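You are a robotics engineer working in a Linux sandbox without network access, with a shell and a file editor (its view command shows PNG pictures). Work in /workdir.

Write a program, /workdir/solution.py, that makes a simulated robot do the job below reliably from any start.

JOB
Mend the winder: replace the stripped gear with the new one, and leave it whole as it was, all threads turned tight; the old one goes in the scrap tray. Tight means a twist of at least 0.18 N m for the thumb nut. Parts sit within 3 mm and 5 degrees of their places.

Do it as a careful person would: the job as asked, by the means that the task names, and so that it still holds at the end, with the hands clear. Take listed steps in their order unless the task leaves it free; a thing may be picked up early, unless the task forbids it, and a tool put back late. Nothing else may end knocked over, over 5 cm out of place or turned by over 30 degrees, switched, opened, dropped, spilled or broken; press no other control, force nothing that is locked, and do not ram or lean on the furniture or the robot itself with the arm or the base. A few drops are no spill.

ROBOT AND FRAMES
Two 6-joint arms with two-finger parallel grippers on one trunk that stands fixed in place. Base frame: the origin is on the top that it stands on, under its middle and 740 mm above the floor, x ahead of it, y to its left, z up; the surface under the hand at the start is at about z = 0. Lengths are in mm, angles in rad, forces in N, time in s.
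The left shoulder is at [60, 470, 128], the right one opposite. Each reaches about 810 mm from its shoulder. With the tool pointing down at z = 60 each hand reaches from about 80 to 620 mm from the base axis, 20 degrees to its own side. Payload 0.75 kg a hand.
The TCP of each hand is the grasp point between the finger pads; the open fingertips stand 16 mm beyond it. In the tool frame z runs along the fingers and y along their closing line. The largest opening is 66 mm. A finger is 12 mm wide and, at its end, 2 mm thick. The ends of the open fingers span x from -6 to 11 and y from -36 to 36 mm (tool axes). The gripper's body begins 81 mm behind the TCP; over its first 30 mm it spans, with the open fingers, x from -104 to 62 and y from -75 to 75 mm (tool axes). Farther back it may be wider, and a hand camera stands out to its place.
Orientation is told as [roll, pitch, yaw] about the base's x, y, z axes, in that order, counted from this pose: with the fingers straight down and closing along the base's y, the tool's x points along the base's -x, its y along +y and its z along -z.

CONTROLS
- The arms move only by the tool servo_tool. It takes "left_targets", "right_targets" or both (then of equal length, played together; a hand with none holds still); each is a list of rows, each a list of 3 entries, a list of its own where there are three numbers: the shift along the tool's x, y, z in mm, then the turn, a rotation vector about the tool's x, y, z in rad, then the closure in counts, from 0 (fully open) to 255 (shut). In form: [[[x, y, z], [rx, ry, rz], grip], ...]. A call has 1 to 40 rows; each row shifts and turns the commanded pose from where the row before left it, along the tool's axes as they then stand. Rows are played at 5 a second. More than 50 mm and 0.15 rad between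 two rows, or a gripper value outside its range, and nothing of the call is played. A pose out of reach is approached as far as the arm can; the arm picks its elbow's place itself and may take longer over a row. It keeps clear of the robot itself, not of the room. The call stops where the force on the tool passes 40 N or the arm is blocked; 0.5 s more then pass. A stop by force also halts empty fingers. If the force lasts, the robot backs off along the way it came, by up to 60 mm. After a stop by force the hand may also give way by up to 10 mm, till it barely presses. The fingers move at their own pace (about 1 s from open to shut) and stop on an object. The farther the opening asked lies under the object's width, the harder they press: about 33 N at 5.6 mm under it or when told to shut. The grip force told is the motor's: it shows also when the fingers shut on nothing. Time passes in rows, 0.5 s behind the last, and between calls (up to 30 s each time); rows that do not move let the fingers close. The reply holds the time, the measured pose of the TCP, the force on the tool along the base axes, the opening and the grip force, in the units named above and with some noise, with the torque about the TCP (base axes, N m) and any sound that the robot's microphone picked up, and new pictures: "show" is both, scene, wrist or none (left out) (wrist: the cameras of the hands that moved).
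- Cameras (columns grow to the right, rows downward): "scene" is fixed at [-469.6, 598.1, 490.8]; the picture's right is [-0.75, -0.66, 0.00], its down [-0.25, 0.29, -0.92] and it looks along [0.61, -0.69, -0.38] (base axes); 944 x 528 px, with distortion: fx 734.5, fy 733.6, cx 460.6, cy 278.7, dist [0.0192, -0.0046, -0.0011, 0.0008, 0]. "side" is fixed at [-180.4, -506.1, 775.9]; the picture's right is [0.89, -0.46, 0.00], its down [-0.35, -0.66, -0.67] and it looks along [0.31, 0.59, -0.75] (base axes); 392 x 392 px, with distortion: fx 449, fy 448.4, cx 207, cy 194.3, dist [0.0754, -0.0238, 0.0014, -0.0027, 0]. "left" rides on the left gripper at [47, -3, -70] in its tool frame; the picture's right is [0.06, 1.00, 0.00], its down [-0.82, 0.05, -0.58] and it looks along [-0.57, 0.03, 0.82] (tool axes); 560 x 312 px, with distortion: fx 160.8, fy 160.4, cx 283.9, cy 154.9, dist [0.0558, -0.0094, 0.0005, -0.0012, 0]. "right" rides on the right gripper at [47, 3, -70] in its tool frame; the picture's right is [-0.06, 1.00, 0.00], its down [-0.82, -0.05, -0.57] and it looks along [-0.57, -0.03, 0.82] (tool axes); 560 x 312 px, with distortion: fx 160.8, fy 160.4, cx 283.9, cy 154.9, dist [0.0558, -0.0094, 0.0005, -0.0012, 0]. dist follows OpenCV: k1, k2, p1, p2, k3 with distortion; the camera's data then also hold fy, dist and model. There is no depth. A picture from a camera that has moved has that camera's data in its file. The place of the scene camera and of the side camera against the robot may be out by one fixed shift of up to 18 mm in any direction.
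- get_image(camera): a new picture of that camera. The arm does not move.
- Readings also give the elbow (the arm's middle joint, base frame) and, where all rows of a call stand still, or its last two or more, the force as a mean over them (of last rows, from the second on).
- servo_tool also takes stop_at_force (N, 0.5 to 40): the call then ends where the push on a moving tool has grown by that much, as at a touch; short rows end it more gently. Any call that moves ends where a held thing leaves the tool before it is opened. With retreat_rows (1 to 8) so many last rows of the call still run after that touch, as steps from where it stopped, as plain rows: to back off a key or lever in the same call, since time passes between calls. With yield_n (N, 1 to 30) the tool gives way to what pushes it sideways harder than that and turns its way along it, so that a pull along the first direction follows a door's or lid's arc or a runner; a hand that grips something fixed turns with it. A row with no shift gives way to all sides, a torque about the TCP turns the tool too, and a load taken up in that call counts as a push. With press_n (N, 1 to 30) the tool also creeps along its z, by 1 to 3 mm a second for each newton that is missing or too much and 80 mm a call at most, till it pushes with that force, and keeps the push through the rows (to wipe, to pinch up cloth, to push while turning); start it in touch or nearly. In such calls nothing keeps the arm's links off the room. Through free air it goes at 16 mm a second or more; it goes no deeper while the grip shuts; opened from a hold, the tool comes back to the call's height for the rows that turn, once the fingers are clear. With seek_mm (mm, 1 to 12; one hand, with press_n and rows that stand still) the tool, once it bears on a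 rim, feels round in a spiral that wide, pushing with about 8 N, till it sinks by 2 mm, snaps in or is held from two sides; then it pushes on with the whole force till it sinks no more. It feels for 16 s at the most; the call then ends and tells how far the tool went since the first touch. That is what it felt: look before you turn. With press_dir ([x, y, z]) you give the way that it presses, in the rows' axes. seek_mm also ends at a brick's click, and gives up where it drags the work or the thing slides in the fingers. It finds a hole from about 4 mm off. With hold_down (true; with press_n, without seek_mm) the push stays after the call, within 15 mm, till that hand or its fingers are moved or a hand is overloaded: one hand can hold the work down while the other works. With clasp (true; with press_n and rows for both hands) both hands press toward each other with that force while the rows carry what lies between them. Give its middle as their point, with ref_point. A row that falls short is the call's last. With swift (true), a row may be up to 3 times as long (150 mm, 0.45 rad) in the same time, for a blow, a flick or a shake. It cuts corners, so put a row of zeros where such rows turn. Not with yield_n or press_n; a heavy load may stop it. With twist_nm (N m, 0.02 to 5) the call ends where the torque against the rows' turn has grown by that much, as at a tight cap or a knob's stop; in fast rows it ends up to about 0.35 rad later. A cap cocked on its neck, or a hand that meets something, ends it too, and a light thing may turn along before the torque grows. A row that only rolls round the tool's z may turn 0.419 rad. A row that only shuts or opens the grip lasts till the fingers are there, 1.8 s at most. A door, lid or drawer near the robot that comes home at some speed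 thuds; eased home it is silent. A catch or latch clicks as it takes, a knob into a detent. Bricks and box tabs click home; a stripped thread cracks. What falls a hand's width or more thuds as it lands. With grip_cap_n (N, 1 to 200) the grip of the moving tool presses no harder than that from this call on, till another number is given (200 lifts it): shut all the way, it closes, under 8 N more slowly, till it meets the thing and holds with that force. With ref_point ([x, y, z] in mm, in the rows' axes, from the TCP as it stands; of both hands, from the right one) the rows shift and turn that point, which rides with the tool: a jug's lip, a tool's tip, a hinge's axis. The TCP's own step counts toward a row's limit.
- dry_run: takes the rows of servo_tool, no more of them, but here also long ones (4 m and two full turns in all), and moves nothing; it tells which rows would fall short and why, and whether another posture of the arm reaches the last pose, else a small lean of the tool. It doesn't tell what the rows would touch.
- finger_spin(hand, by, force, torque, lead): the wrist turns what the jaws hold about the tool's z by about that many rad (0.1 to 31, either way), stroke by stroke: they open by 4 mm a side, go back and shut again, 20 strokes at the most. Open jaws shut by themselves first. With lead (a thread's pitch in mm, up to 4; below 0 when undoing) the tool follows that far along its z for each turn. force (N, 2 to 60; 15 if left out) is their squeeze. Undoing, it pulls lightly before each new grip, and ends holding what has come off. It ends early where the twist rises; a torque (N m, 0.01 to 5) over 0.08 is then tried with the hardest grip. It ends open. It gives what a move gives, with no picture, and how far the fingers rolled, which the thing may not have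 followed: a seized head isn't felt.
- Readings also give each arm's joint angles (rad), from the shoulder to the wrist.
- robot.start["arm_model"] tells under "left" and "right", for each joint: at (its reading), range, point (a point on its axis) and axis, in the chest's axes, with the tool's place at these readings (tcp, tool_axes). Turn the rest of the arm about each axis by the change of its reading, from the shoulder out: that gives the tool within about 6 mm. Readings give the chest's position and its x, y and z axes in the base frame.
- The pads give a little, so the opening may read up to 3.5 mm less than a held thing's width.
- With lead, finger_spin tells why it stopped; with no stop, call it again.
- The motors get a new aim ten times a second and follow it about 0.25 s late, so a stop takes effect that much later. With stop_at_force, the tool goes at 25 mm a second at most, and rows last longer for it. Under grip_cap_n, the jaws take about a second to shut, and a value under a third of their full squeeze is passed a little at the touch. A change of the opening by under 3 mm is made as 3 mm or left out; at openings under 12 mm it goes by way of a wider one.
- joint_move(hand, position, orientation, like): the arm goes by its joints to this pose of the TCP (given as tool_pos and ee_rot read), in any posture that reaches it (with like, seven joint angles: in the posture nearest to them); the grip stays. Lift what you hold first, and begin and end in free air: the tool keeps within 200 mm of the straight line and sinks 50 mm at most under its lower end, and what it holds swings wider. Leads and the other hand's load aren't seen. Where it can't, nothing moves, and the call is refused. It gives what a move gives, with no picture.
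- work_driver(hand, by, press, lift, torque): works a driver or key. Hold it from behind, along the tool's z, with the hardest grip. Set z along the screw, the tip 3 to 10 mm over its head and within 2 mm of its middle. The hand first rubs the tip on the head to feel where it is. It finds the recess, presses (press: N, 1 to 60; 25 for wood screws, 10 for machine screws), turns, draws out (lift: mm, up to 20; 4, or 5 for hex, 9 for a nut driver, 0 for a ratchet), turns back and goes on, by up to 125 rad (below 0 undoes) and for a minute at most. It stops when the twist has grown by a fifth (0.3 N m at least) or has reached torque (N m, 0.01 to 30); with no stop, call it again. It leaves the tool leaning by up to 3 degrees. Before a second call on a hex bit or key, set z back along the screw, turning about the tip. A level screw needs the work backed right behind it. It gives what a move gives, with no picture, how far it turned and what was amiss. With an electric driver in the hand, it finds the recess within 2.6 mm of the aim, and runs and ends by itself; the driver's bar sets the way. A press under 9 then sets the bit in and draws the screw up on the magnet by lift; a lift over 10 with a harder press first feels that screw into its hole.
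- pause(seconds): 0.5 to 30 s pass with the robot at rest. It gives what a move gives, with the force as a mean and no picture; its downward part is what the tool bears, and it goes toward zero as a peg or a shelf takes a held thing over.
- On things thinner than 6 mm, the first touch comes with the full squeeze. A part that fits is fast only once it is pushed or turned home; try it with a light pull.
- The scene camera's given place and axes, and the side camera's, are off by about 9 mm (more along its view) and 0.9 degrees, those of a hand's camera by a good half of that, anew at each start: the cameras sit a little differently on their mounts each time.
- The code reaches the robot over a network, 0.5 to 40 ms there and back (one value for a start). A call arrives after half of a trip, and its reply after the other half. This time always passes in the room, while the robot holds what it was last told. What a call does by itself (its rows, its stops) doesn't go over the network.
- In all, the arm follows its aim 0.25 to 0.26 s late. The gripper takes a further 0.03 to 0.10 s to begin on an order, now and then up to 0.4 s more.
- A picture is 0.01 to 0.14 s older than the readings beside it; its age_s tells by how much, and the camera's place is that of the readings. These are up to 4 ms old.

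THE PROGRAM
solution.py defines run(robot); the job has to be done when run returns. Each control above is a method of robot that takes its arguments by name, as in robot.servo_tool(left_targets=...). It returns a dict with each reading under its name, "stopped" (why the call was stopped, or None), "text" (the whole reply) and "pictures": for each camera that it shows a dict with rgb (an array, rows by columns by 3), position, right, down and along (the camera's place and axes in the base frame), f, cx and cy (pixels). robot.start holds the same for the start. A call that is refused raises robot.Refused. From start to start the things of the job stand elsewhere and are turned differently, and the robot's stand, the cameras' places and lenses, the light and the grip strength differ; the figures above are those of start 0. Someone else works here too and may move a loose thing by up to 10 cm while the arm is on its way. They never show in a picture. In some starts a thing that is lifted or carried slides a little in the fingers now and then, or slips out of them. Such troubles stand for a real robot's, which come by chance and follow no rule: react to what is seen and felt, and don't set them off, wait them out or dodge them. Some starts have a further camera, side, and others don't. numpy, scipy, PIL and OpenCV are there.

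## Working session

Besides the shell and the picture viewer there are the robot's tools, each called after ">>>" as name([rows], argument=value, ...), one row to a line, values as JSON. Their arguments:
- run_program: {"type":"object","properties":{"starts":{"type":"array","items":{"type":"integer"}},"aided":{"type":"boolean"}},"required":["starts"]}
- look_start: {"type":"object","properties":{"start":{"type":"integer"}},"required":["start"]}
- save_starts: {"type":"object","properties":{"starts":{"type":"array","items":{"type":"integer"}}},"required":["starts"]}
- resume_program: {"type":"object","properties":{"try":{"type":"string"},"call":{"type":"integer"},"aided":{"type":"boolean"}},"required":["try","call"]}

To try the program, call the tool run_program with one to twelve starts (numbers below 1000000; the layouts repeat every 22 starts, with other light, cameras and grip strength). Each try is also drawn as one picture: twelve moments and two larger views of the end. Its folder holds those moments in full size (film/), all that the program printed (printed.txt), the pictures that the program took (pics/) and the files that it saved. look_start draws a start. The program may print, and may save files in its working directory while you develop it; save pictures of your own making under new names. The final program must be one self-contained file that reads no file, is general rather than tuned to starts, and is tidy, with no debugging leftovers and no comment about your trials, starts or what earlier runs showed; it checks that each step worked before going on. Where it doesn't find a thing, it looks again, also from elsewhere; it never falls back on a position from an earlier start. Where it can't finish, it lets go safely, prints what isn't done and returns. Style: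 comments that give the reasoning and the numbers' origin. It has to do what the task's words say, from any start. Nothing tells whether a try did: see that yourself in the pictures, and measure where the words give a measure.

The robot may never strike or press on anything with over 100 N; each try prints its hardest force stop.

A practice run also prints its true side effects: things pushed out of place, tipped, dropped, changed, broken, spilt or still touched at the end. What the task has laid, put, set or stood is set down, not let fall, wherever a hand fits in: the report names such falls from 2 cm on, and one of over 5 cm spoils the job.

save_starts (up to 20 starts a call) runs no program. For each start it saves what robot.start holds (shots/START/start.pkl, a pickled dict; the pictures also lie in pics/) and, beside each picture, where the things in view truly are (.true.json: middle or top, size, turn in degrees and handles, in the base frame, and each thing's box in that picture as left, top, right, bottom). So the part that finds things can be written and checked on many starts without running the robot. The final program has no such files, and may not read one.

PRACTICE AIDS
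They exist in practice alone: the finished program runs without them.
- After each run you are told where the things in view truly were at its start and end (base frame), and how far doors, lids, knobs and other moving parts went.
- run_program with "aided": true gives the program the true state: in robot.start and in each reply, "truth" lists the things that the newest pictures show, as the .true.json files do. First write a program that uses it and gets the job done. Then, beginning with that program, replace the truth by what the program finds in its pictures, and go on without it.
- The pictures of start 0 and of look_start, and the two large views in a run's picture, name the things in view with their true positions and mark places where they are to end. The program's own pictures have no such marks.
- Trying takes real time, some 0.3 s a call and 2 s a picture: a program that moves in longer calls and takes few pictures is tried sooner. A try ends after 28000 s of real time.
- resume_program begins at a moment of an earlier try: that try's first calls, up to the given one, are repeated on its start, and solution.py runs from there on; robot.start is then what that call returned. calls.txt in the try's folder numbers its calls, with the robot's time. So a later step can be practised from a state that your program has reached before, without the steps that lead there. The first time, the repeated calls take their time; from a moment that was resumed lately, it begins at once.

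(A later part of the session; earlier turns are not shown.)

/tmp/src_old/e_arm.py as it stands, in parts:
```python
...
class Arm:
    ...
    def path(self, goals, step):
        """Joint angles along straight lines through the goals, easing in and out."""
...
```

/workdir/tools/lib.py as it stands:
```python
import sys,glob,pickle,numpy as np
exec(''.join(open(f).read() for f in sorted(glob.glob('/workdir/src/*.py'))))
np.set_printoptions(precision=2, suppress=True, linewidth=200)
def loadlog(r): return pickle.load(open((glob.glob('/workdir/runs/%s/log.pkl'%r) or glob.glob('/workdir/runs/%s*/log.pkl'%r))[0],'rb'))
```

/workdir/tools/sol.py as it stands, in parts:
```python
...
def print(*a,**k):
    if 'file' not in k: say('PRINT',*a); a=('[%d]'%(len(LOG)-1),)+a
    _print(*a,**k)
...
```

```bash
cd /workdir; awk '/===== taking the yarn/{f=1} f' runs/023_start5/trace.txt | grep -vE "\] fix|relax|sync|cpu|band" | cut -c1-210 | head -150
```

```text
[24] ===== taking the yarn cone off t=61
[25] move 1 miss [ 0.9 -0.6  0.8] hand [  76.1 -564.7  320.8] yaw 0.02 w 38.2 F [ -9.9   1.2 -12.6] Tz -0.03
[26] move 1 miss [ 1.7  0.2 -0.6] hand [  3.7 -44.8 182.4] yaw 0.01 w 51.0 F [-7.4 17.2 -6.6] Tz -0.06
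[27] move 1 miss [-0.6 -0.4 -1.3] hand [  1.4 -45.4 144.7] yaw -0.00 w 51.0 F [ 1.9 -3.   7. ] Tz 0.02
[27] settle 0.7 hand [  1.6 -45.7 144.6] yaw -0.00 w 51.0 F [ 1.9 -3.   7. ] Tz 0.02
[28] move 1 miss [ 0.3 -0.1 -1.7] hand [  2.3 -45.1 126.3] yaw 0.00 w 51.0 F [ 0.8 -2.7  6.2] Tz -0.02
[30] settle 0.5 hand [  2.1 -45.3 127.5] yaw 0.00 w 51.0 F [-0.9  3.8 -8.3] Tz -0.08
[31] fingers 0 gf 32.8 hand [  2.2 -45.6 128.3] yaw 0.00 w 30.8 F [ 1.3  1.4 -0.9] Tz -0.07
[32]   > heard: pop
[32] move 1 miss [-0.5 -0.1  0.2] hand [  1.8 -45.1 156.5] yaw 0.00 w 30.8 F [-0.9 -0.1 -9.3] Tz -0.02 load [ -0.5 -45.2  86.2]
[32]   grasp yarn cone 0.79 in hand [ 2.4 -0.7 70.3] lean [-0.1  0.9] w 30.8 load [ -0.1 -45.9  86.1] yaw -0.0 tilt 1.0 | TRUE [  0. -45. 127.] yaw 0 tilt 1 z [86.0, 168.0]
[32] spot cover [-146.4   61.9    0. ] yaw -0.0 tilt 0.0
[32] spot yarn cone [-114.   -67.6    0. ] yaw -0.0 tilt 0.0
[33] move 2 miss [ 1.8 -0.4 -1.7] hand [-109.9  -68.4  113.6] yaw 0.01 w 30.8 F [ 0.9 -2.4  5.3] Tz 0.00 load [-112.4  -67.9   43.3]
[34] move 1 miss [28.3  5.2 19.2] hand [-141.   -72.4   92.4] yaw 0.03 w 30.8 F [ 3.6 16.9 -1.1] Tz -0.21 load [-109.5  -67.4   29.8]
[35] fingers 50 gf 0.0 hand [-140.3  -73.4   92.8] yaw 0.04 w 49.6 F [ 3.9 16.2 -0.8] Tz -0.22 load [-108.2  -68.3   30.5]
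[36] move 1 miss [61.   6.4  6.1] hand [-98.8 -70.3 133.7] yaw 0.02 w 49.6 F [-0.1 -0.1 -8.2] Tz -0.04
[37] move 1 miss [ 77.   10.3 -11.9] hand [-21.8 -60.1 158.1] yaw 0.05 w 49.6 F [-9.5 16.8 -5.9] Tz 0.16
[37] PRINT While taking the yarn cone off: TEST dropped.
[39] move 1 miss [-0.3  0.6  0.4] hand [-21.6 -59.4 180.4] yaw 0.05 w 49.6 F [-1.5 -0.7 -9. ] Tz 0.13
[40] move 1 miss [-0.8 -0.1 -1. ] hand [-123.1  -68.6  169. ] yaw 0.02 w 49.6 F [ 1.3 -5.5  5. ] Tz -0.01
[40]   find yarn cone [('0.95', [-125.0, -76.0, 9.0], 42), ('0.95', [-124.0, -77.0, 9.0], 42), ('0.80', [-180.0, -98.0, 9.0], 42), ('0.79', [-116.0, -66.0, 29.0], 101)]
[40]   track yarn cone True 0.69/179 0.69/179 0.47/177 0.52/179 0.82/178 [-121.7  -74.1   12.8] yaw -75.1 tilt 52.7 | TRUE [-151.  -86.   38.] yaw 4 tilt 53 z [-16.0, 92.0]
[41] move 1 miss [0.6 0.4 1.1] hand [-144.9  -83.2  111.1] yaw 0.38 w 49.6 F [ 0.1 -3.2  6. ] Tz -0.19
[41]   track yarn cone True 0.84/176 [-121.4  -73.6   12.9] yaw -75.1 tilt 52.9 | TRUE [-151.  -86.   38.] yaw 4 tilt 53 z [-16.0, 92.0]
[42] move 1 miss [-0.3 -0.2  2.8] hand [-154.4  -87.2   77. ] yaw 0.38 w 49.6 F [ 1.8 -2.9  6.7] Tz -0.07
[42]   track yarn cone True 0.87/172 [-121.  -73.   13.] yaw -75.2 tilt 53.0 | TRUE [-151.  -86.   38.] yaw 4 tilt 53 z [-16.0, 92.0]
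[43] settle 0.8 hand [-154.6  -86.    75.9] yaw 0.38 w 49.6 F [-2.1 10.6  0.3] Tz 0.08
[44] move 1 miss [-0.3  0.5  2.8] hand [-158.3  -87.6   59.6] yaw 0.38 w 49.6 F [ 1.1 -2.1  5.8] Tz -0.08
[44]   track yarn cone True 0.84/168 [-120.9  -73.2   13. ] yaw -75.2 tilt 53.1 | TRUE [-151.  -86.   38.] yaw 4 tilt 53 z [-16.0, 92.0]
[46] settle 0.8 hand [-158.2  -87.8   57.5] yaw 0.39 w 49.6 F [-1.  11.4  1.1] Tz -0.05
[47] fingers 0 gf 33.0 hand [-158.3  -87.8   56.2] yaw 0.38 w 30.8 F [-0.5  6.2  3.7] Tz -0.03
[48] move 1 miss [-0.1 -1.   1.2] hand [-158.4  -88.7   73.4] yaw 0.38 w 30.8 F [ 0.  -0.7 -8.2] Tz 0.07 load [-121.2  -73.8   30.2]
[48]   grasp yarn cone 0.84 in hand [-49.8   0.1  31.9] lean [52.9 -0. ] w 30.8 load [-121.   -73.5   29.8] yaw -75.0 tilt 52.9 | TRUE [-151.  -86.   55.] yaw 4 tilt 53 z [2.0, 109.0]
[48] spot cover [-146.4   61.9    0. ] yaw -0.0 tilt 0.0
[48] spot yarn cone [111.7 166.7   0.6] yaw -4.2 tilt 2.5
[49] move 4 miss [ 0.2  0.1 -0.1] hand [112.1 174.6  77.1] yaw 1.57 w 30.4 F [ 2.7 -1.   5.3] Tz -0.29 load [112.  166.8  18.4]
[49]   grasp yarn cone 0.80 in hand [-52.9   0.3  33. ] lean [52.9 -0.3] w 30.4 load [112.1 165.8  15.1] yaw -4.6 tilt 2.5 | TRUE [112. 164.  56.] yaw 63 tilt 2 z [13.0, 98.0]
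[50] move 1 miss [ 1.2 -0.2  0.6] hand [112.9 173.9  68.1] yaw 1.57 w 30.4 F [2.4 0.1 5.1] Tz -0.28 load [113.1 166.2   6.2]
[53] touch 20.0 hand [113.3 174.2  62.5] yaw 1.57 w 30.4 F [ 1.9  0.9 11.2] Tz -0.08 load [113.5 166.3   0.6]
[55] fingers 51.5 gf 0.2 hand [113.6 174.1  62.2] yaw 1.57 w 51.4 F [ 0.4  2.  -4.6] Tz -0.11
[56] move 1 miss [ 1.4  0.1 -0.4] hand [114.8 224.1  84.8] yaw 1.57 w 51.4 F [-1.  -2.5 -9.7] Tz 0.29
[57] move 1 miss [-0.6  0.2  2.6] hand [ 99.2 165.9 172.6] yaw 0.02 w 51.4 F [12.2 -9.4  2.9] Tz 0.07
[57]   track yarn cone True 0.80/190 [113.2 166.    0.2] yaw -4.0 tilt 0.0 | TRUE [113. 166.  41.] yaw 64 tilt 0 z [0.0, 81.0]
[57] ===== taking the crank off t=136
[58] move 1 miss [-0.3 -1.   0.2] hand [  0.2  60.9 139.7] yaw 1.31 w 39.4 F [-6.1 12.1 -2.1] Tz -0.03
[59] move 1 miss [-1.   0.3  0.6] hand [ -0.4  62.3 103.1] yaw 1.32 w 39.4 F [ 1.2 -2.2  6.4] Tz 0.04
[59] settle 0.8 hand [ -0.6  62.2 102.8] yaw 1.32 w 39.4 F [ 1.2 -2.2  6.4] Tz 0.04
[60] move 1 miss [ 0.6  0.6 -0.2] hand [ 1.1 62.6 84.3] yaw 1.30 w 39.4 F [1.  0.2 6.6] Tz 0.08
[60] settle 1.0 hand [ 1.  62.6 84.5] yaw 1.31 w 39.4 F [1.  0.2 6.6] Tz 0.08
[61] fingers 0 gf 33.0 hand [ 1.1 62.5 84.4] yaw 1.31 w 22.4 F [ 0.5 -0.3  8.5] Tz 0.03
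[62]   > heard: pop
[62] move 1 miss [-0.5  0.3  0.9] hand [  0.2  62.9 113.3] yaw 1.31 w 22.4 F [ 0.4  0.1 -7.9] Tz -0.03 load [-0.4 60.2 93. ]
[62]   grasp crank 0.77 in hand [ 2.4  0.  20.6] lean [-0.2 -0.1] w 22.4 load [-0.2 60.6 92.8] yaw 0.7 tilt 0.3 | TRUE [  0.  81. 117.] yaw 1 tilt 0 z [93.0, 140.0]
[62] spot cover [-146.4   61.9    0. ] yaw -0.0 tilt 0.0
[62] spot crank [103.9  46.5   3.5] yaw -0.0 tilt 17.2
[63] move 3 miss [-1.4 -1.1  2.4] hand [103.2  53.7  70. ] yaw 1.31 w 22.4 F [ 1.6 -2.4  6.4] Tz -0.14 load [102.6  45.4  50.9]
[64] move 1 miss [-0.5 -1.5  2.7] hand [117.9  52.2  54.2] yaw 1.17 w 22.4 F [-17.3   9.3   5. ] Tz 0.19 load [102.1  43.8  43.6]
[65] fingers 50 gf 0.1 hand [118.9  52.1  53.9] yaw 1.17 w 50.2 F [-17.7   8.    6.2] Tz 0.25 load [103.1  43.7  43.4]
[66]   > the left wrist leant on something, up to 4 N
[66] move 1 miss [-0.2 -1.  -1.1] hand [149.8  63.   75.1] yaw 1.17 w 50.2 F [-20.4   9.1   1.1] Tz 0.25
[67] move 1 miss [-0.1 -0.5  2.3] hand [149.7  62.5 172.3] yaw 1.17 w 50.2 F [ 15.7 -13.6   3.7] Tz -0.03
[67] PRINT While taking the crank off: TEST dropped.
[69] move 1 miss [-0.6  0.1  0.2] hand [149.   62.7 180.2] yaw 1.17 w 50.2 F [ 0.3  0.2 -9.3] Tz -0.01
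[70] move 1 miss [ 1.2 -0.2  0.5] hand [ 90.2  43.3 170.5] yaw 0.02 w 50.2 F [ 11.3 -12.6   2.3] Tz 0.07
[70]   find crank [('0.74', [72.0, 36.0, 23.0], 151), ('0.74', [72.0, 35.0, 23.0], 151), ('0.73', [70.0, 35.0, 23.0], 151), ('0.73', [72.0, 35.0, 3.0], 17)]
[70]   track crank True 0.49/135 0.49/135 0.49/132 0.48/160 0.63/124 [74.7 38.5 34.1] yaw -13.5 tilt 164.2 | TRUE [76. 66. 11.] yaw -38 tilt 87 z [-6.0, 28.0]
[71] move 1 miss [0.8 1.1 0.7] hand [ 98.2 106.9  78.3] yaw 1.10 w 34.2 F [12.5 -9.1 -2.1] Tz -0.15
[71]   find crank [('0.78', [81.0, 35.0, 12.0], 90), ('0.76', [80.0, 35.0, 12.0], 90), ('0.75', [75.0, 37.0, 3.0], 17), ('0.73', [75.0, 38.0, 23.0], 151)]
[71]   track crank True 0.45/135 0.63/121 0.63/124 0.39/122 0.48/127 0.76/154 [81.3 34.5 10.5] yaw -38.7 tilt 85.4 | TRUE [76. 66. 11.] yaw -38 tilt 87 z [-6.0, 28.0]
[72] move 1 miss [-0.4  0.4 -0.8] hand [84.9 89.4 73.8] yaw -0.68 w 34.2 F [ 10.  -11.   -1.8] Tz 0.07
[72]   track crank True 0.81/125 [81.6 34.  10.6] yaw -38.6 tilt 85.9 | TRUE [76. 66. 11.] yaw -38 tilt 87 z [-6.0, 28.0]
[73] move 1 miss [ 0.2 -0.9 -0.1] hand [85.5 87.7 37.3] yaw -0.67 w 34.2 F [ 0.5 -1.6  6.3] Tz 0.00
[73]   track crank True 0.81/87 [81.5 34.4 11.1] yaw -38.2 tilt 86.1 | TRUE [76. 66. 11.] yaw -38 tilt 87 z [-6.0, 28.0]
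[73] settle 0.8 hand [85.4 88.  37.1] yaw -0.67 w 34.2 F [ 0.5 -1.6  6.3] Tz 0.00
[74] move 1 miss [ 0.6 -0.  -1.2] hand [85.5 88.9 19. ] yaw -0.67 w 34.2 F [ 2.2 -2.2  6.5] Tz 0.10
[74]   track crank True 0.80/84 [82.1 34.5 11. ] yaw -37.8 tilt 86.3 | TRUE [76. 66. 11.] yaw -38 tilt 87 z [-6.0, 28.0]
[74] settle 0.8 hand [85.2 89.  19.3] yaw -0.67 w 34.2 F [ 2.2 -2.2  6.5] Tz 0.10
[75] fingers 0 gf 33.1 hand [85.1 89.1 19.1] yaw -0.67 w 17.2 F [-0.4  1.1  4.8] Tz 0.03
[76] move 1 miss [-0.6  0.5 -0.3] hand [84.5 89.6 34.8] yaw -0.67 w 17.2 F [-0.2  0.4 -9.8] Tz 0.01 load [81.3 35.  26.6]
[76]   grasp crank 0.78 in hand [-31.7 -44.3   8.1] lean [57.  -0.9] w 17.2 load [82.2 35.1 26.6] yaw -37.0 tilt 84.4 | TRUE [76. 66. 27.] yaw -38 tilt 87 z [10.0, 43.0]
[76] spot cover [-146.4   61.9    0. ] yaw -0.0 tilt 0.0
[76] spot crank [-237.1  100.2    5.7] yaw 5.4 tilt 29.0
[77] move 4 miss [-0.2  2.2 -1.5] hand [-248.8  146.7   52.9] yaw -0.00 w 16.6 F [ 2.7 -1.7  7.3] Tz -0.17 load [-237.2  102.5   22.1]
[77]   grasp crank 0.78 in hand [-28.3 -44.1  11.7] lean [56.6 -0.8] w 16.6 load [-241.9  102.9   22.9] yaw 5.4 tilt 26.2 | TRUE [-253.  122.   45.] yaw 7 tilt 27 z [17.0, 73.0]
[78] move 1 miss [-0.   1.3 -0.5] hand [-245.4  145.6   39.8] yaw -0.01 w 16.6 F [-1.4  5.7  4.9] Tz -0.05 load [-237.5  101.5   10.2]
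[82] touch 20.0 hand [-244.8  145.8   31.5] yaw -0.02 w 16.6 F [ 3.1  2.5 12.3] Tz -0.22 load [-237.4  101.2    2.5]
[84] fingers 34.5 gf 0.1 hand [-244.7  145.5   31.5] yaw -0.02 w 34.8 F [-2.6  3.5  0.5] Tz 0.10
[85] move 1 miss [ 0.8  0.  -1.3] hand [-200.7  145.    64.2] yaw -0.02 w 34.8 F [ -2.3  -0.4 -11.4] Tz 0.22
[86] move 1 miss [ 0.2  0.5 -1.1] hand [-251.6  101.4  168.9] yaw 0.02 w 34.8 F [ 3.2  9.8 -6. ] Tz -0.04
[86]   find crank [('0.92', [-232.0, 103.0, 3.0], 17), ('0.73', [-235.0, 103.0, 23.0], 151), ('0.73', [-232.0, 99.0, 23.0], 151), ('0.73', [-238.0, 99.0, 12.0], 90)]
[86]   track crank True 0.49/157 0.90/164 0.56/135 0.59/135 0.48/144 [-231.3  103.     2.7] yaw 29.5 tilt 17.0 | TRUE [-245.  126.   20.] yaw 29 tilt 17 z [-13.0, 52.0]
[86] ===== taking the thumb nut off t=209
[87] move 1 miss [-0.8  1.   0.2] hand [ -0.8   1.  133.1] yaw -0.00 w 40.8 F [-6.9 13.3 -4.3] Tz 0.03
[88] move 1 miss [0.2 0.4 0.9] hand [ 0.2  0.4 96.8] yaw 0.00 w 40.8 F [ 0.4 -1.2  6.4] Tz 0.04
[88] settle 0.3 hand [ 0.3  0.3 96.5] yaw 0.00 w 40.8 F [ 0.4 -1.2  6.4] Tz 0.04
[89] move 1 miss [-0.7  0.5 -0.1] hand [-0.7  0.5 77.8] yaw 0.00 w 40.8 F [ 1.3 -2.7  5. ] Tz 0.09
[89] settle 0.9 hand [-0.6  0.4 77.6] yaw 0.00 w 40.8 F [ 1.3 -2.7  5. ] Tz 0.09
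[90] roll -3.91 True hand [-2.3  1.4 75.3] yaw 2.39 w 40.8 F [-0.2 -1.3  3.5] Tz 0.05
[90]   track thumb nut True 0.82/59 [-0.2 -0.  58.2] yaw 0.0 tilt 0.1 | TRUE [ 0.  0. 65.] yaw 0 tilt 0 z [59.0, 71.0]
[91] settle 0.9 hand [-0.7  0.1 78.6] yaw 2.40 w 40.8 F [ 3.3 -6.9 -3.6] Tz 0.02
[92] fingers 0 gf 33.1 hand [ 0.3 -1.  79.4] yaw 2.40 w 25.4 F [  6.1 -12.6  -0.2] Tz 0.07
[93] roll 5.48 True hand [-0.9 -1.3 80.6] yaw 1.59 w 25.2 F [-0.4 -0.8 -5.2] Tz 0.01
[94] fingers 40.4 gf 0.0 hand [-0.3 -1.1 80.7] yaw 1.60 w 40.2 F [ 1.1 -3.1 -5.2] Tz -0.05
[95] roll -5.50 True hand [ 0.3 -0.8 81.7] yaw 2.39 w 40.2 F [-0.3 -1.2 -4.3] Tz -0.06
[95]   track thumb nut True 0.84/75 [ 0.2 -0.5 60. ] yaw -0.0 tilt 0.2 | TRUE [ 0.  0. 66.] yaw -44 tilt 0 z [60.0, 72.0]
[96] settle 0.7 hand [-0.5  0.4 79.3] yaw 2.39 w 40.2 F [-4.5  7.8 -0.4] Tz -0.12
[97] fingers 0 gf 32.6 hand [-0.8  0.4 79. ] yaw 2.40 w 25.8 F [-0.6  3.1  3.6] Tz 0.01
[98] roll 5.48 True hand [-0.4  0.7 79.7] yaw 1.59 w 25.8 F [-3.7  6.9  4.5] Tz -0.07
[99] fingers 40.4 gf 0.1 hand [-0.2  0.8 79.2] yaw 1.59 w 40.8 F [-2.   5.   2.4] Tz 0.04
[100] roll -5.49 True hand [-0.3  0.3 78.5] yaw 2.40 w 40.8 F [ 0.2 -0.6  4. ] Tz 0.03
[100]   track thumb nut True 0.77/75 [ 0.4 -0.4 61.1] yaw -0.0 tilt 0.8 | TRUE [ 0.  0. 67.] yaw -91 tilt 0 z [61.0, 73.0]
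[101] settle 0.7 hand [-0.5  0.4 80.5] yaw 2.40 w 40.8 F [ 4.  -8.2 -5.3] Tz -0.04
[102] fingers 0 gf 32.8 hand [-0.3  0.1 81.9] yaw 2.40 w 25.2 F [  6.2 -12.6  -0.1] Tz 0.04
[103] roll 5.48 True hand [-0.4 -0.  83.2] yaw 1.59 w 24.8 F [ 2.6 -4.2 -1.3] Tz -0.03
[104] fingers 40.4 gf 0.0 hand [-0.2  0.6 83.3] yaw 1.60 w 40.8 F [ 0.3  1.7 -5.6] Tz 0.00
[105] roll -5.50 True hand [-0.5 -0.3 84.2] yaw 2.39 w 40.8 F [ 1.8 -5.8 -1.5] Tz -0.01
[105]   track thumb nut True 0.76/76 [ 0.1 -0.1 61.6] yaw -0.0 tilt 1.3 | TRUE [ 0.  0. 68.] yaw -141 tilt 0 z [62.0, 74.0]
[107] settle 0.6 hand [-0.5 -0.1 81.1] yaw 2.39 w 40.8 F [-1.2  1.6 -3. ] Tz -0.03
[108] fingers 0 gf 32.9 hand [-0.5  0.4 81. ] yaw 2.39 w 25.2 F [ 1.9 -5.3  0. ] Tz 0.05
[109] roll 5.50 True hand [-0.2  0.4 82.1] yaw 1.59 w 25.2 F [ 0.4 -2.1 -0.7] Tz 0.01
[110] fingers 40.4 gf 0.2 hand [-0.1  0.5 81.9] yaw 1.60 w 40.0 F [ 1.7 -6.   0.6] Tz 0.00
[111] roll -5.49 True hand [-0.   0.4 82. ] yaw 2.40 w 40.0 F [ 2.3 -4.7  0.9] Tz 0.00
[111]   track thumb nut True 0.87/75 [-0.3  0.  62.5] yaw 0.0 tilt 1.7 | TRUE [ 0.  0. 69.] yaw 175 tilt 0 z [63.0, 75.0]
[111] settle 0.4 hand [-0.2  0.2 82.2] yaw 2.40 w 40.0 F [ 2.3 -4.7  0.9] Tz 0.00
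[112] fingers 0 gf 32.5 hand [-0.4  0.  82.1] yaw 2.40 w 25.8 F [ 3.7 -7.3  3.2] Tz 0.06
[113] roll 5.49 True hand [-0.5  0.2 83. ] yaw 1.59 w 25.8 F [-2.4  3.2  0.7] Tz -0.02
[114] fingers 40.4 gf 0.1 hand [-0.4  0.2 83. ] yaw 1.60 w 40.8 F [ 1.7 -4.2  1.1] Tz 0.03
[115] roll -5.50 True hand [-0.7  0.6 83. ] yaw 2.41 w 40.8 F [-1.9  0.8 -1. ] Tz -0.05
[115]   track thumb nut True 0.90/75 [-0.3  0.1 63.5] yaw -0.0 tilt 1.7 | TRUE [ 0.  0. 70.] yaw 129 tilt 0 z [64.0, 76.0]
[116] settle 0.9 hand [-0.4  0.6 82.9] yaw 2.40 w 40.8 F [-1.8  3.1 -3. ] Tz 0.00
[117] fingers 0 gf 32.4 hand [-0.6  0.5 83. ] yaw 2.40 w 25.6 F [-1.7  3.4  0.4] Tz -0.01
[118] roll 5.49 True hand [-0.2  0.1 84.1] yaw 1.60 w 25.0 F [-0.2  0.2  0.3] Tz -0.02
[119] move 1 miss [ 0.1  0.3 -6.5] hand [-0.1  0.4 85.5] yaw 1.60 w 24.8 F [ -1.    4.3 -24.4] Tz -0.03
[121] fingers 40.4 gf 0.1 hand [ 0.   0.4 85.7] yaw 1.60 w 40.8 F [ 0.9 -2.9 -1.1] Tz 0.02
[122] roll -5.49 True hand [-0.9  0.7 86. ] yaw 2.40 w 40.8 F [ 0.1 -0.5 -0.9] Tz 0.03
[122]   track thumb nut True 0.84/75 [-0.2  0.  64.6] yaw -0.0 tilt 1.9 | TRUE [ 0.  0. 71.] yaw 75 tilt 0 z [65.0, 77.0]
[123] settle 0.6 hand [ 0.2 -0.5 84.1] yaw 2.40 w 40.8 F [-2.1  3.5  3.2] Tz 0.02
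[124] fingers 0 gf 33.2 hand [ 0.  -0.7 83.4] yaw 2.40 w 25.2 F [-2.   5.6  4.2] Tz -0.02
[125] roll 5.49 True hand [-0.2 -0.4 84.1] yaw 1.59 w 25.0 F [-2.8  5.5  5.1] Tz -0.01
[126] move 1 miss [-0.5  0.2 -0.2] hand [-0.7 -0.2 91.9] yaw 1.59 w 25.0 F [-0.8 -0.6 -9.9] Tz -0.02
[127] move 1 miss [ 0.6 -0.5 -0.4] hand [ -0.1  -0.7 102.4] yaw 1.59 w 25.0 F [ 1.6  0.1 -9.7] Tz -0.07 load [-0.1  0.  83.6]
[127]   grasp thumb nut 0.99 in hand [-1.  -0.  18.4] lean [-1.7  0. ] w 25.0 load [ 0.1  0.7 84.1] yaw -47.2 tilt 1.5 | TRUE [ 0.  0. 91.] yaw 30 tilt 0 z [85.0, 97.0]
[127] spot cover [-136.2   52.1    0. ] yaw -0.0 tilt 0.0
[127] spot thumb nut [113.9  46.7   0. ] yaw -0.0 tilt 0.0
[128] move 2 miss [ 0.1 -1.4 -0.6] hand [112.5  45.5  35.7] yaw -0.11 w 25.0 F [ 1.7 -2.5  5.1] Tz 0.10 load [114.1  45.3  17.4]
[128]   grasp thumb nut 0.95 in hand [-0.9 -0.  18.4] lean [-1.7  0. ] w 25.0 load [112.9  45.4  16.7] yaw -144.0 tilt 0.2 | TRUE [113.  45.  24.] yaw -67 tilt 1 z [17.0, 30.0]
[129] move 1 miss [-0.6  0.8 -0.3] hand [112.   47.7  23.1] yaw -0.11 w 25.0 F [ 0.7 -2.8  5. ] Tz 0.01 load [113.3  47.5   4.7]
[132] touch 20.0 hand [112.1  48.   17.3] yaw -0.12 w 25.0 F [ 4.8 -6.2 14.9] Tz 0.06 load [113.5  47.9  -1. ]
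[134] fingers 40.4 gf 0.0 hand [111.6  47.2  17.6] yaw -0.12 w 40.0 F [-0.8  3.5 -1.6] Tz -0.02
```

View /workdir/runs/023_start5/film.png

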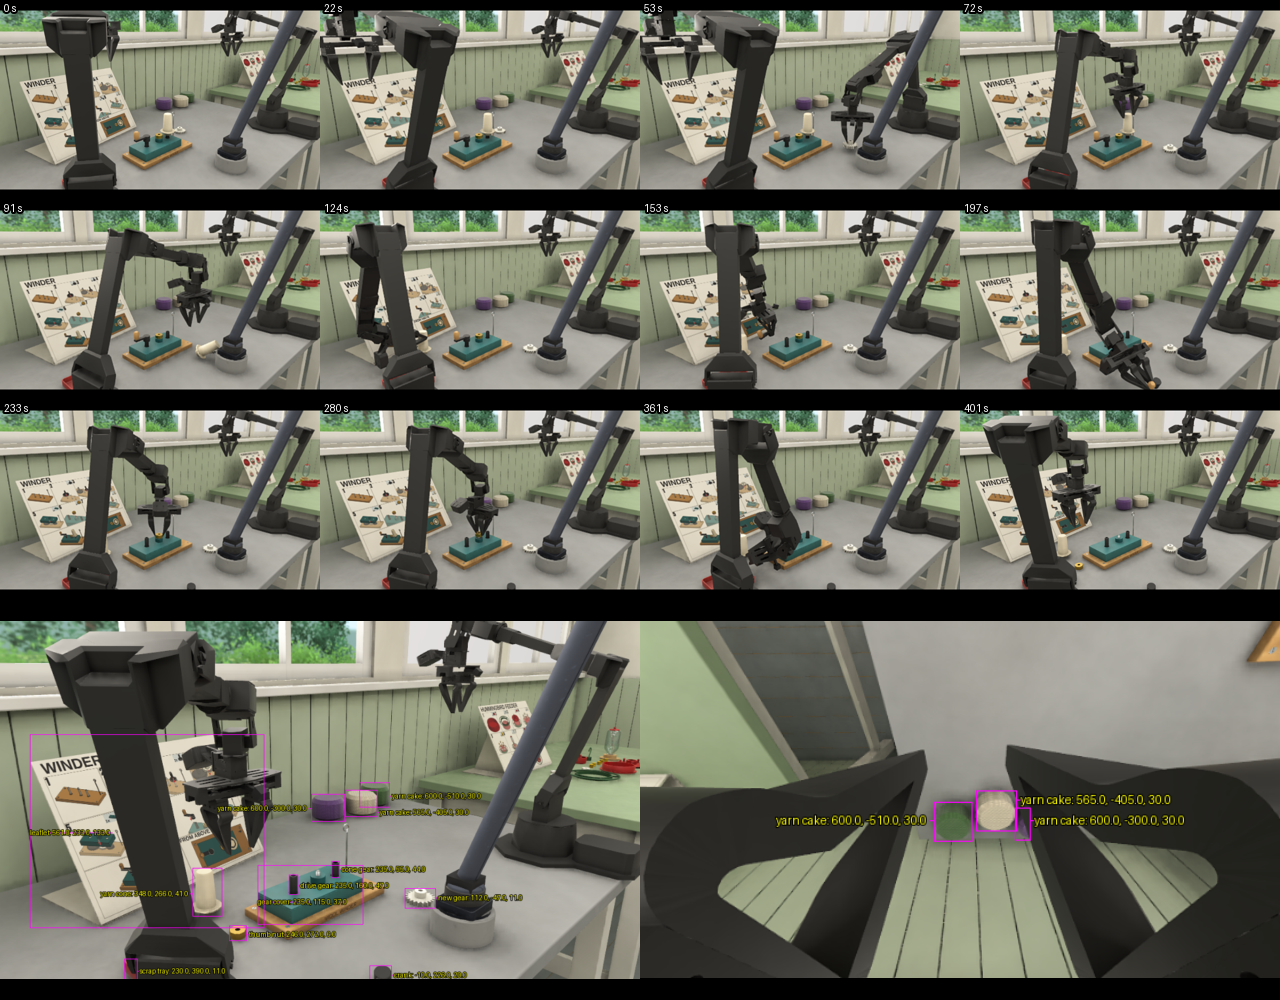

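```bash
cd /workdir; grep -nE "  >" runs/023_start[05]/trace.txt | cut -c1-200; python3 - <<'E'
import sys; sys.path.insert(0,'/workdir/tools')
from lib import *
for r in('023_start0','023_start5'):
    L=loadlog(r); p=None
    for i,e in enumerate(L):
        for t in e['out'].get('truth',[]):
            if t['name']=='leaflet' and (p is None or np.abs(np.array(t['centre'])-p).max()>1): p=np.array(t['centre']); print(r,i,p)
E
for r in 5 0; do awk '/TEST nut/{f=1} f' runs/023_start$r/trace.txt | grep -vE "\] fix|relax|sync|cpu|band|settle" | cut -c1-210 | head -60; done
```

```text
runs/023_start0/trace.txt:46:[19]   > heard: pop
runs/023_start0/trace.txt:53:[21]   > stopped in row 12 (right hand): the force on the tool passed its limit at 47 N (the readings are from after the stop); the commanded pose is now the measured one
runs/023_start0/trace.txt:82:[40]   > heard: pop
runs/023_start0/trace.txt:90:[43]   > the left forearm leant on something, up to 5 N
runs/023_start0/trace.txt:92:[44]   > the left forearm leant on something, up to 4 N
runs/023_start5/trace.txt:72:[32]   > heard: pop
runs/023_start5/trace.txt:129:[62]   > heard: pop
runs/023_start5/trace.txt:138:[66]   > the left wrist leant on something, up to 4 N
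023_start0 0 [390. 130. 133.]
023_start0 42 [457. 132. 133.]
023_start0 43 [459. 133. 133.]
023_start0 44 [481. 137. 133.]
023_start5 0 [535. 228. 133.]
023_start5 64 [538. 228. 133.]
023_start5 65 [540. 228. 133.]
023_start5 66 [561. 233. 133.]
[135] PRINT While taking the thumb nut off: TEST nut declared inverted.
[137] move 1 miss [-0.4 -0.6 -0.2] hand [109.3  46.5 126.5] yaw -0.12 w 40.0 F [-0.8 -0.3 -9.1] Tz 0.03
[138] move 1 miss [ 0.  -0.5 -1.7] hand [124.2  13.9  60.6] yaw -1.26 w 40.0 F [-14.9  23.2  -1.8] Tz -0.05
[138]   track thumb nut True 0.90/72 [113.7  47.5  10.7] yaw 36.0 tilt 179.4 | TRUE [114.  47.   6.] yaw -66 tilt 0 z [0.0, 12.0]
[139] move 1 miss [-0.5  0.3 -2.8] hand [118.   32.   27.3] yaw -1.26 w 40.0 F [ 14.7 -21.4  -3.5] Tz 0.09
[139]   track thumb nut True 1.00/53 [113.7  47.3  10.7] yaw 36.0 tilt 179.5 | TRUE [114.  47.   6.] yaw -66 tilt 0 z [0.0, 12.0]
[142] move 1 miss [ 0.2 -1.3  0.5] hand [116.   39.   15.2] yaw -1.26 w 40.0 F [ 11.2 -16.5  -1.8] Tz -0.05
[142]   track thumb nut True 1.00/53 [113.6  47.3  10.7] yaw 36.0 tilt 179.6 | TRUE [114.  47.   6.] yaw -66 tilt 0 z [0.0, 12.0]
[145] fingers 0 gf 32.8 hand [116.2  39.8  15.1] yaw -1.27 w 25.6 F [ 3.5 -4.1  0.9] Tz 0.01
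[146] move 1 miss [ 0.1 -0.5 -2.8] hand [116.3  39.3  28.3] yaw -1.27 w 25.6 F [-0.6  2.3 -8.5] Tz -0.06 load [113.9  46.9  23.9]
[146]   grasp thumb nut 0.93 in hand [4.2 0.3 8.3] lean [-28.7  -0.5] w 25.6 load [114.1  46.8  23.4] yaw 35.9 tilt 179.4 | TRUE [114.  47.  19.] yaw -66 tilt 0 z [13.0, 25.0]
[146] spot cover [-136.2   52.1    0. ] yaw -0.0 tilt 0.0
[146] spot thumb nut [ 21.5 175.   13.8] yaw 165.2 tilt 94.9
[147] move 3 miss [-0.7  1.  -0.7] hand [ 16.4 175.7  39.3] yaw 0.01 w 25.6 F [ 0.4 -2.9  5.4] Tz 0.24 load [ 20.8 176.1  31.1]
[147]   grasp thumb nut 0.89 in hand [ 5.4 -0.   7.1] lean [-28.7   0.4] w 25.6 load [ 18.7 175.3  30.8] yaw 166.9 tilt 94.8 | TRUE [ 25. 175.  30.] yaw 1 tilt 86 z [15.0, 45.0]
[148] move 1 miss [-0.3 -1.7  0.4] hand [ 18.6 173.4  27.8] yaw -0.01 w 25.6 F [-1.8 -1.7  5.4] Tz 0.25 load [ 21.3 173.3  19.2]
[150] touch 20.0 hand [ 19.2 173.9  22.8] yaw -0.01 w 25.6 F [-3.   1.4 12.1] Tz 0.00 load [ 21.8 173.8  14.3]
[152] fingers 40.4 gf 0.0 hand [ 19.1 172.7  23. ] yaw -0.02 w 40.8 F [-2.1 -1.4 -1.8] Tz 0.12
[153] move 1 miss [-1.   0.1 -1.1] hand [-27.  173.7  53.3] yaw -0.02 w 40.8 F [  2.6   1.5 -11.7] Tz -0.25
[154] move 1 miss [0.2 0.3 0.1] hand [  7.9 173.3 170.1] yaw 0.01 w 40.8 F [-7.8  7.1 -6.3] Tz -0.01
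[154]   track thumb nut True 0.78/77 [ 21.4 171.4  13.1] yaw 169.8 tilt 93.2 | TRUE [ 27. 171.  13.] yaw -1 tilt 90 z [0.0, 26.0]
[155] move 1 miss [-0.5 -0.2 -0.4] hand [ 45.7 170.9  75.5] yaw -0.02 w 40.8 F [-9.7  6.3  0.6] Tz -0.02
[155]   track thumb nut True 0.75/77 [ 21.5 171.8  11.9] yaw 175.3 tilt 91.1 | TRUE [ 27. 171.  13.] yaw -1 tilt 90 z [0.0, 26.0]
[156] move 1 miss [-0.3  1.8 -0.2] hand [ 35.5 173.2  39.4] yaw -0.03 w 40.8 F [2.8 0.  6.8] Tz -0.02
[156]   track thumb nut True 0.89/77 [ 21.5 171.4  11.7] yaw 177.7 tilt 90.5 | TRUE [ 27. 171.  13.] yaw -1 tilt 90 z [0.0, 26.0]
[158] move 1 miss [-0.8 -0.4 -0.3] hand [ 30.9 170.8  21.7] yaw -0.02 w 40.8 F [ 1.5 -0.7  6. ] Tz -0.08
[158]   track thumb nut True 0.92/77 [ 21.3 171.3  12.3] yaw -179.8 tilt 89.7 | TRUE [ 27. 171.  13.] yaw -1 tilt 90 z [0.0, 26.0]
[161] fingers 0 gf 32.5 hand [ 31.8 170.8  22.7] yaw -0.01 w 25.8 F [ 1.1 -1.4  0.8] Tz -0.03
[162] move 1 miss [ 2.  -0.3  0.3] hand [ 33.8 170.5  39. ] yaw -0.01 w 25.8 F [ 2.7 -0.8 -8.5] Tz 0.03 load [ 23.3 170.6  28.5]
[162]   grasp thumb nut 0.98 in hand [ 8.   0.2 12.9] lean [-56.   -0.1] w 25.8 load [ 23.5 170.6  27.9] yaw -178.7 tilt 89.4 | TRUE [ 29. 170.  29.] yaw 0 tilt 90 z [16.0, 42.0]
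[162] spot cover [-136.2   52.1    0. ] yaw -0.0 tilt 0.0
[162] spot thumb nut [ 11.5 174.8   6. ] yaw -110.9 tilt 27.8
[163] move 3 miss [ 0.7 -0.1 -0.5] hand [  7.5 174.5  37.9] yaw 0.01 w 25.8 F [ 1.  -2.5  6.6] Tz 0.24 load [ 12.3 174.7  23.5]
[163]   grasp thumb nut 0.91 in hand [ 7.8  0.2 13.4] lean [-56.  -0.] w 25.8 load [ 12.7 174.7  23.6] yaw -110.5 tilt 27.5 | TRUE [ 14. 174.  29.] yaw 1 tilt 152 z [18.0, 41.0]
[164] move 1 miss [-0.9 -1.6  0.1] hand [  5.3 173.   25.6] yaw 0.00 w 25.8 F [-0.8 -3.8  6.5] Tz 0.25 load [ 10.6 173.2  11.1]
[167] touch 20.0 hand [  6.7 173.2  20.3] yaw 0.00 w 25.8 F [-3.5  0.3 13.4] Tz -0.02 load [ 12.1 173.3   5.8]
[169] fingers 40.4 gf 0.0 hand [  6.8 172.7  20.3] yaw 0.00 w 40.8 F [-1.8  2.8 -3. ] Tz 0.01
[170] move 1 miss [-1.  -2.3  0.5] hand [-36.6 170.7  56. ] yaw -0.00 w 40.8 F [ 2.6  1.6 -9.1] Tz -0.31
[171] move 1 miss [-0.9  0.   0.5] hand [ -3.1 172.9 170.5] yaw 0.02 w 40.8 F [-7.3  6.3 -6.6] Tz -0.02
[171]   find thumb nut [('0.93', [11.0, 173.0, 0.0], 0), ('0.75', [14.0, 175.0, 13.0], 90), ('0.75', [4.0, 170.0, 13.0], 90), ('0.75', [14.0, 175.0, 13.0], 90)]
[171]   track thumb nut True 0.70/77 0.99/76 0.56/78 0.67/77 0.52/77 [ 10.3 172.5   1. ] yaw -110.9 tilt 0.3 | TRUE [ 11. 172.   6.] yaw 0 tilt 180 z [0.0, 12.0]
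[171] ===== taking the cover off t=402
[106] PRINT While taking the thumb nut off: TEST nut declared inverted.
[108] move 1 miss [-0.6  1.3  0.8] hand [108.5  18.9 130.7] yaw -0.73 w 40.7 F [-0.3 -0.4 -8.2] Tz 0.04
[109] move 1 miss [-0.2 -0.1  1.8] hand [90.5 12.4 70.7] yaw -2.92 w 40.7 F [  4.8 -18.8  -1.1] Tz 0.17
[109]   track thumb nut True 1.00/53 [109.1  16.8  10.7] yaw 18.0 tilt 179.6 | TRUE [109.  17.   6.] yaw -93 tilt 0 z [0.0, 12.0]
[110] move 1 miss [ 3.1  0.8 -0.3] hand [102.9  15.5  32.8] yaw -2.91 w 40.7 F [ 0.6 -1.6  5. ] Tz 0.13
[110]   track thumb nut True 0.92/70 [109.   16.9  10.9] yaw 18.0 tilt 178.7 | TRUE [109.  17.   6.] yaw -93 tilt 0 z [0.0, 12.0]
[113] move 1 miss [0.3 0.8 0.7] hand [104.7  16.6  16.7] yaw -2.92 w 40.5 F [-1.3 -2.9  9.7] Tz 0.02
[113]   track thumb nut True 0.85/71 [109.1  16.7  11.2] yaw 18.0 tilt 178.7 | TRUE [109.  17.   6.] yaw -93 tilt 0 z [0.0, 12.0]
[118] fingers 0 gf 33.3 hand [104.8  15.5  17.3] yaw -2.92 w 26.0 F [-2.7  7.8  6.1] Tz -0.05
[119] move 1 miss [-0.8  0.8 -1.1] hand [104.   16.3  32.2] yaw -2.92 w 26.0 F [-0.3  0.  -8.4] Tz -0.07 load [108.3  17.3  26.1]
[119]   grasp thumb nut 0.89 in hand [3.6 0.  5.9] lean [-15.   -0.2] w 26.0 load [108.8  17.3  26.8] yaw 18.1 tilt 178.7 | TRUE [109.  17.  21.] yaw -93 tilt 0 z [15.0, 27.0]
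[119] spot cover [-127.2  159.5    0. ] yaw -0.0 tilt 0.0
[119] spot thumb nut [  3.1 177.8  16.3] yaw -178.4 tilt 109.8
[121] move 4 miss [ 0.3  0.9 -3. ] hand [  0.6 178.6  37.6] yaw 0.00 w 26.0 F [-0.6 -1.8  5.3] Tz 0.24 load [  3.4 178.6  31.3]
[121]   grasp thumb nut 0.87 in hand [3.1 0.1 7.4] lean [-15.   -0.1] w 26.0 load [  4.6 179.2  31.4] yaw -178.1 tilt 110.1 | TRUE [  6. 177.  29.] yaw 53 tilt 68 z [11.0, 46.0]
[122] move 1 miss [-0.4  1.1 -3. ] hand [ -1.5 178.8  25. ] yaw 0.00 w 26.0 F [1.5 4.2 4.6] Tz 0.19 load [  2.7 178.9  18.2]
[124] touch 20.0 hand [ -1.2 178.2  23.6] yaw -0.00 w 26.0 F [ 1.   7.6 13.2] Tz -0.06 load [  3.  178.3  16.8]
[126] fingers 40.4 gf 0.0 hand [ -0.8 177.9  23.7] yaw -0.00 w 40.9 F [0.8 4.8 0.6] Tz 0.04
[127] move 1 miss [-1.1  0.6 -1.9] hand [-47.  178.5  53.2] yaw 0.00 w 40.9 F [ 1.7  1.3 -9.5] Tz -0.22
[128] move 1 miss [ 1.8  0.3 -1.3] hand [ -9.5 178.6 168.7] yaw -0.02 w 40.9 F [-3.1 10.1 -5.6] Tz 0.02
[128]   find thumb nut [('0.73', [-4.0, 173.0, 13.0], 90), ('0.72', [7.0, 176.0, 13.0], 90), ('0.72', [-5.0, 176.0, 13.0], 90), ('0.72', [-5.0, 177.0, 13.0], 90)]
[128]   track thumb nut True 0.64/77 0.89/78 0.74/78 0.88/78 0.87/78 [ -6.8 174.9  12.7] yaw -177.8 tilt 89.7 | TRUE [ -1. 175.  13.] yaw 0 tilt 90 z [-4.0, 30.0]
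[129] move 1 miss [ 1.7  0.6 -0. ] hand [ 35.5 177.1  68.8] yaw 0.04 w 40.9 F [-7.7  8.7 -0.5] Tz 0.13
[129]   track thumb nut True 0.82/77 [ -7.  174.9  11.9] yaw -179.4 tilt 90.1 | TRUE [ -1. 175.  13.] yaw 0 tilt 90 z [-4.0, 30.0]
[130] move 1 miss [ 0.8  0.3 -0.9] hand [ 16.1 175.5  35. ] yaw 0.01 w 40.9 F [ 2.7 -0.4  6.2] Tz -0.21
[130]   track thumb nut True 0.94/77 [ -7.7 175.4  12.3] yaw -179.5 tilt 92.0 | TRUE [ -1. 175.  13.] yaw 0 tilt 90 z [-4.0, 30.0]
[133] move 1 miss [1.2 0.2 0.6] hand [  6.9 175.7  20.9] yaw 0.01 w 40.9 F [ 2.7 -2.3  5.2] Tz -0.17
[133]   track thumb nut True 0.86/42 [ -7.6 174.7  12.3] yaw -179.4 tilt 92.3 | TRUE [ -1. 175.  13.] yaw 0 tilt 90 z [-4.0, 30.0]
[136] fingers 0 gf 33.0 hand [  6.2 174.5  20. ] yaw 0.01 w 26.0 F [ 1.6 -3.2  0.1] Tz -0.19
[137] move 1 miss [ 1.   0.2 -0.6] hand [  7.3 174.7  35.4] yaw 0.01 w 26.0 F [  0.    0.3 -10.4] Tz 0.20 load [ -6.6 174.6  27.6]
[137]   grasp thumb nut 0.87 in hand [ 7.   0.1 14. ] lean [-49.4  -0.3] w 26.0 load [ -6.2 174.9  27.1] yaw -179.4 tilt 92.2 | TRUE [  1. 175.  28.] yaw -1 tilt 90 z [11.0, 45.0]
[137] spot cover [-127.2  159.5    0. ] yaw -0.0 tilt 0.0
[137] spot thumb nut [  3.1 177.8   3.3] yaw 175.4 tilt 14.5
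[138] move 3 miss [ 0.  -0.1  0.3] hand [ -1.8 177.6  36.5] yaw 0.00 w 26.0 F [-0.7 -1.6  5.7] Tz 0.21 load [  3.1 177.7  21.6]
[138]   grasp thumb nut 0.77 in hand [ 6.   0.1 16.9] lean [-49.4  -0.2] w 26.0 load [  6.1 177.1  22.3] yaw 175.5 tilt 14.5 | TRUE [  0. 175.  29.] yaw -72 tilt 168 z [19.0, 38.0]
[139] move 1 miss [-1.   0.3 -0.5] hand [ -5.7 178.   24. ] yaw 0.00 w 26.0 F [-0.3 -3.3  5.8] Tz 0.25 load [  2.1 178.1   7.8]
[142] touch 20.0 hand [ -5.6 177.9  19.9] yaw -0.01 w 26.0 F [-3.9  2.4 18.8] Tz -0.05 load [  2.2 177.9   3.8]
[144] fingers 40.4 gf 0.0 hand [ -6.  177.2  20.4] yaw -0.01 w 39.8 F [ 1.3 -0.6 -0.6] Tz -0.19
[145] move 1 miss [-0.   1.3 -0.7] hand [-45.2 178.9  58.4] yaw -0.01 w 39.8 F [ 1.3  0.5 -9.7] Tz -0.21
[146] move 1 miss [-0.5  0.8 -0.4] hand [-12.7 179.  169.6] yaw -0.02 w 39.8 F [-3.9 10.8 -5.1] Tz -0.01
[146]   track thumb nut True 0.94/77 [ -6.9 175.6   2.7] yaw 175.2 tilt 13.6 | TRUE [ -4. 175.   6.] yaw -72 tilt 180 z [0.0, 12.0]
[146] ===== taking the cover off t=313
```

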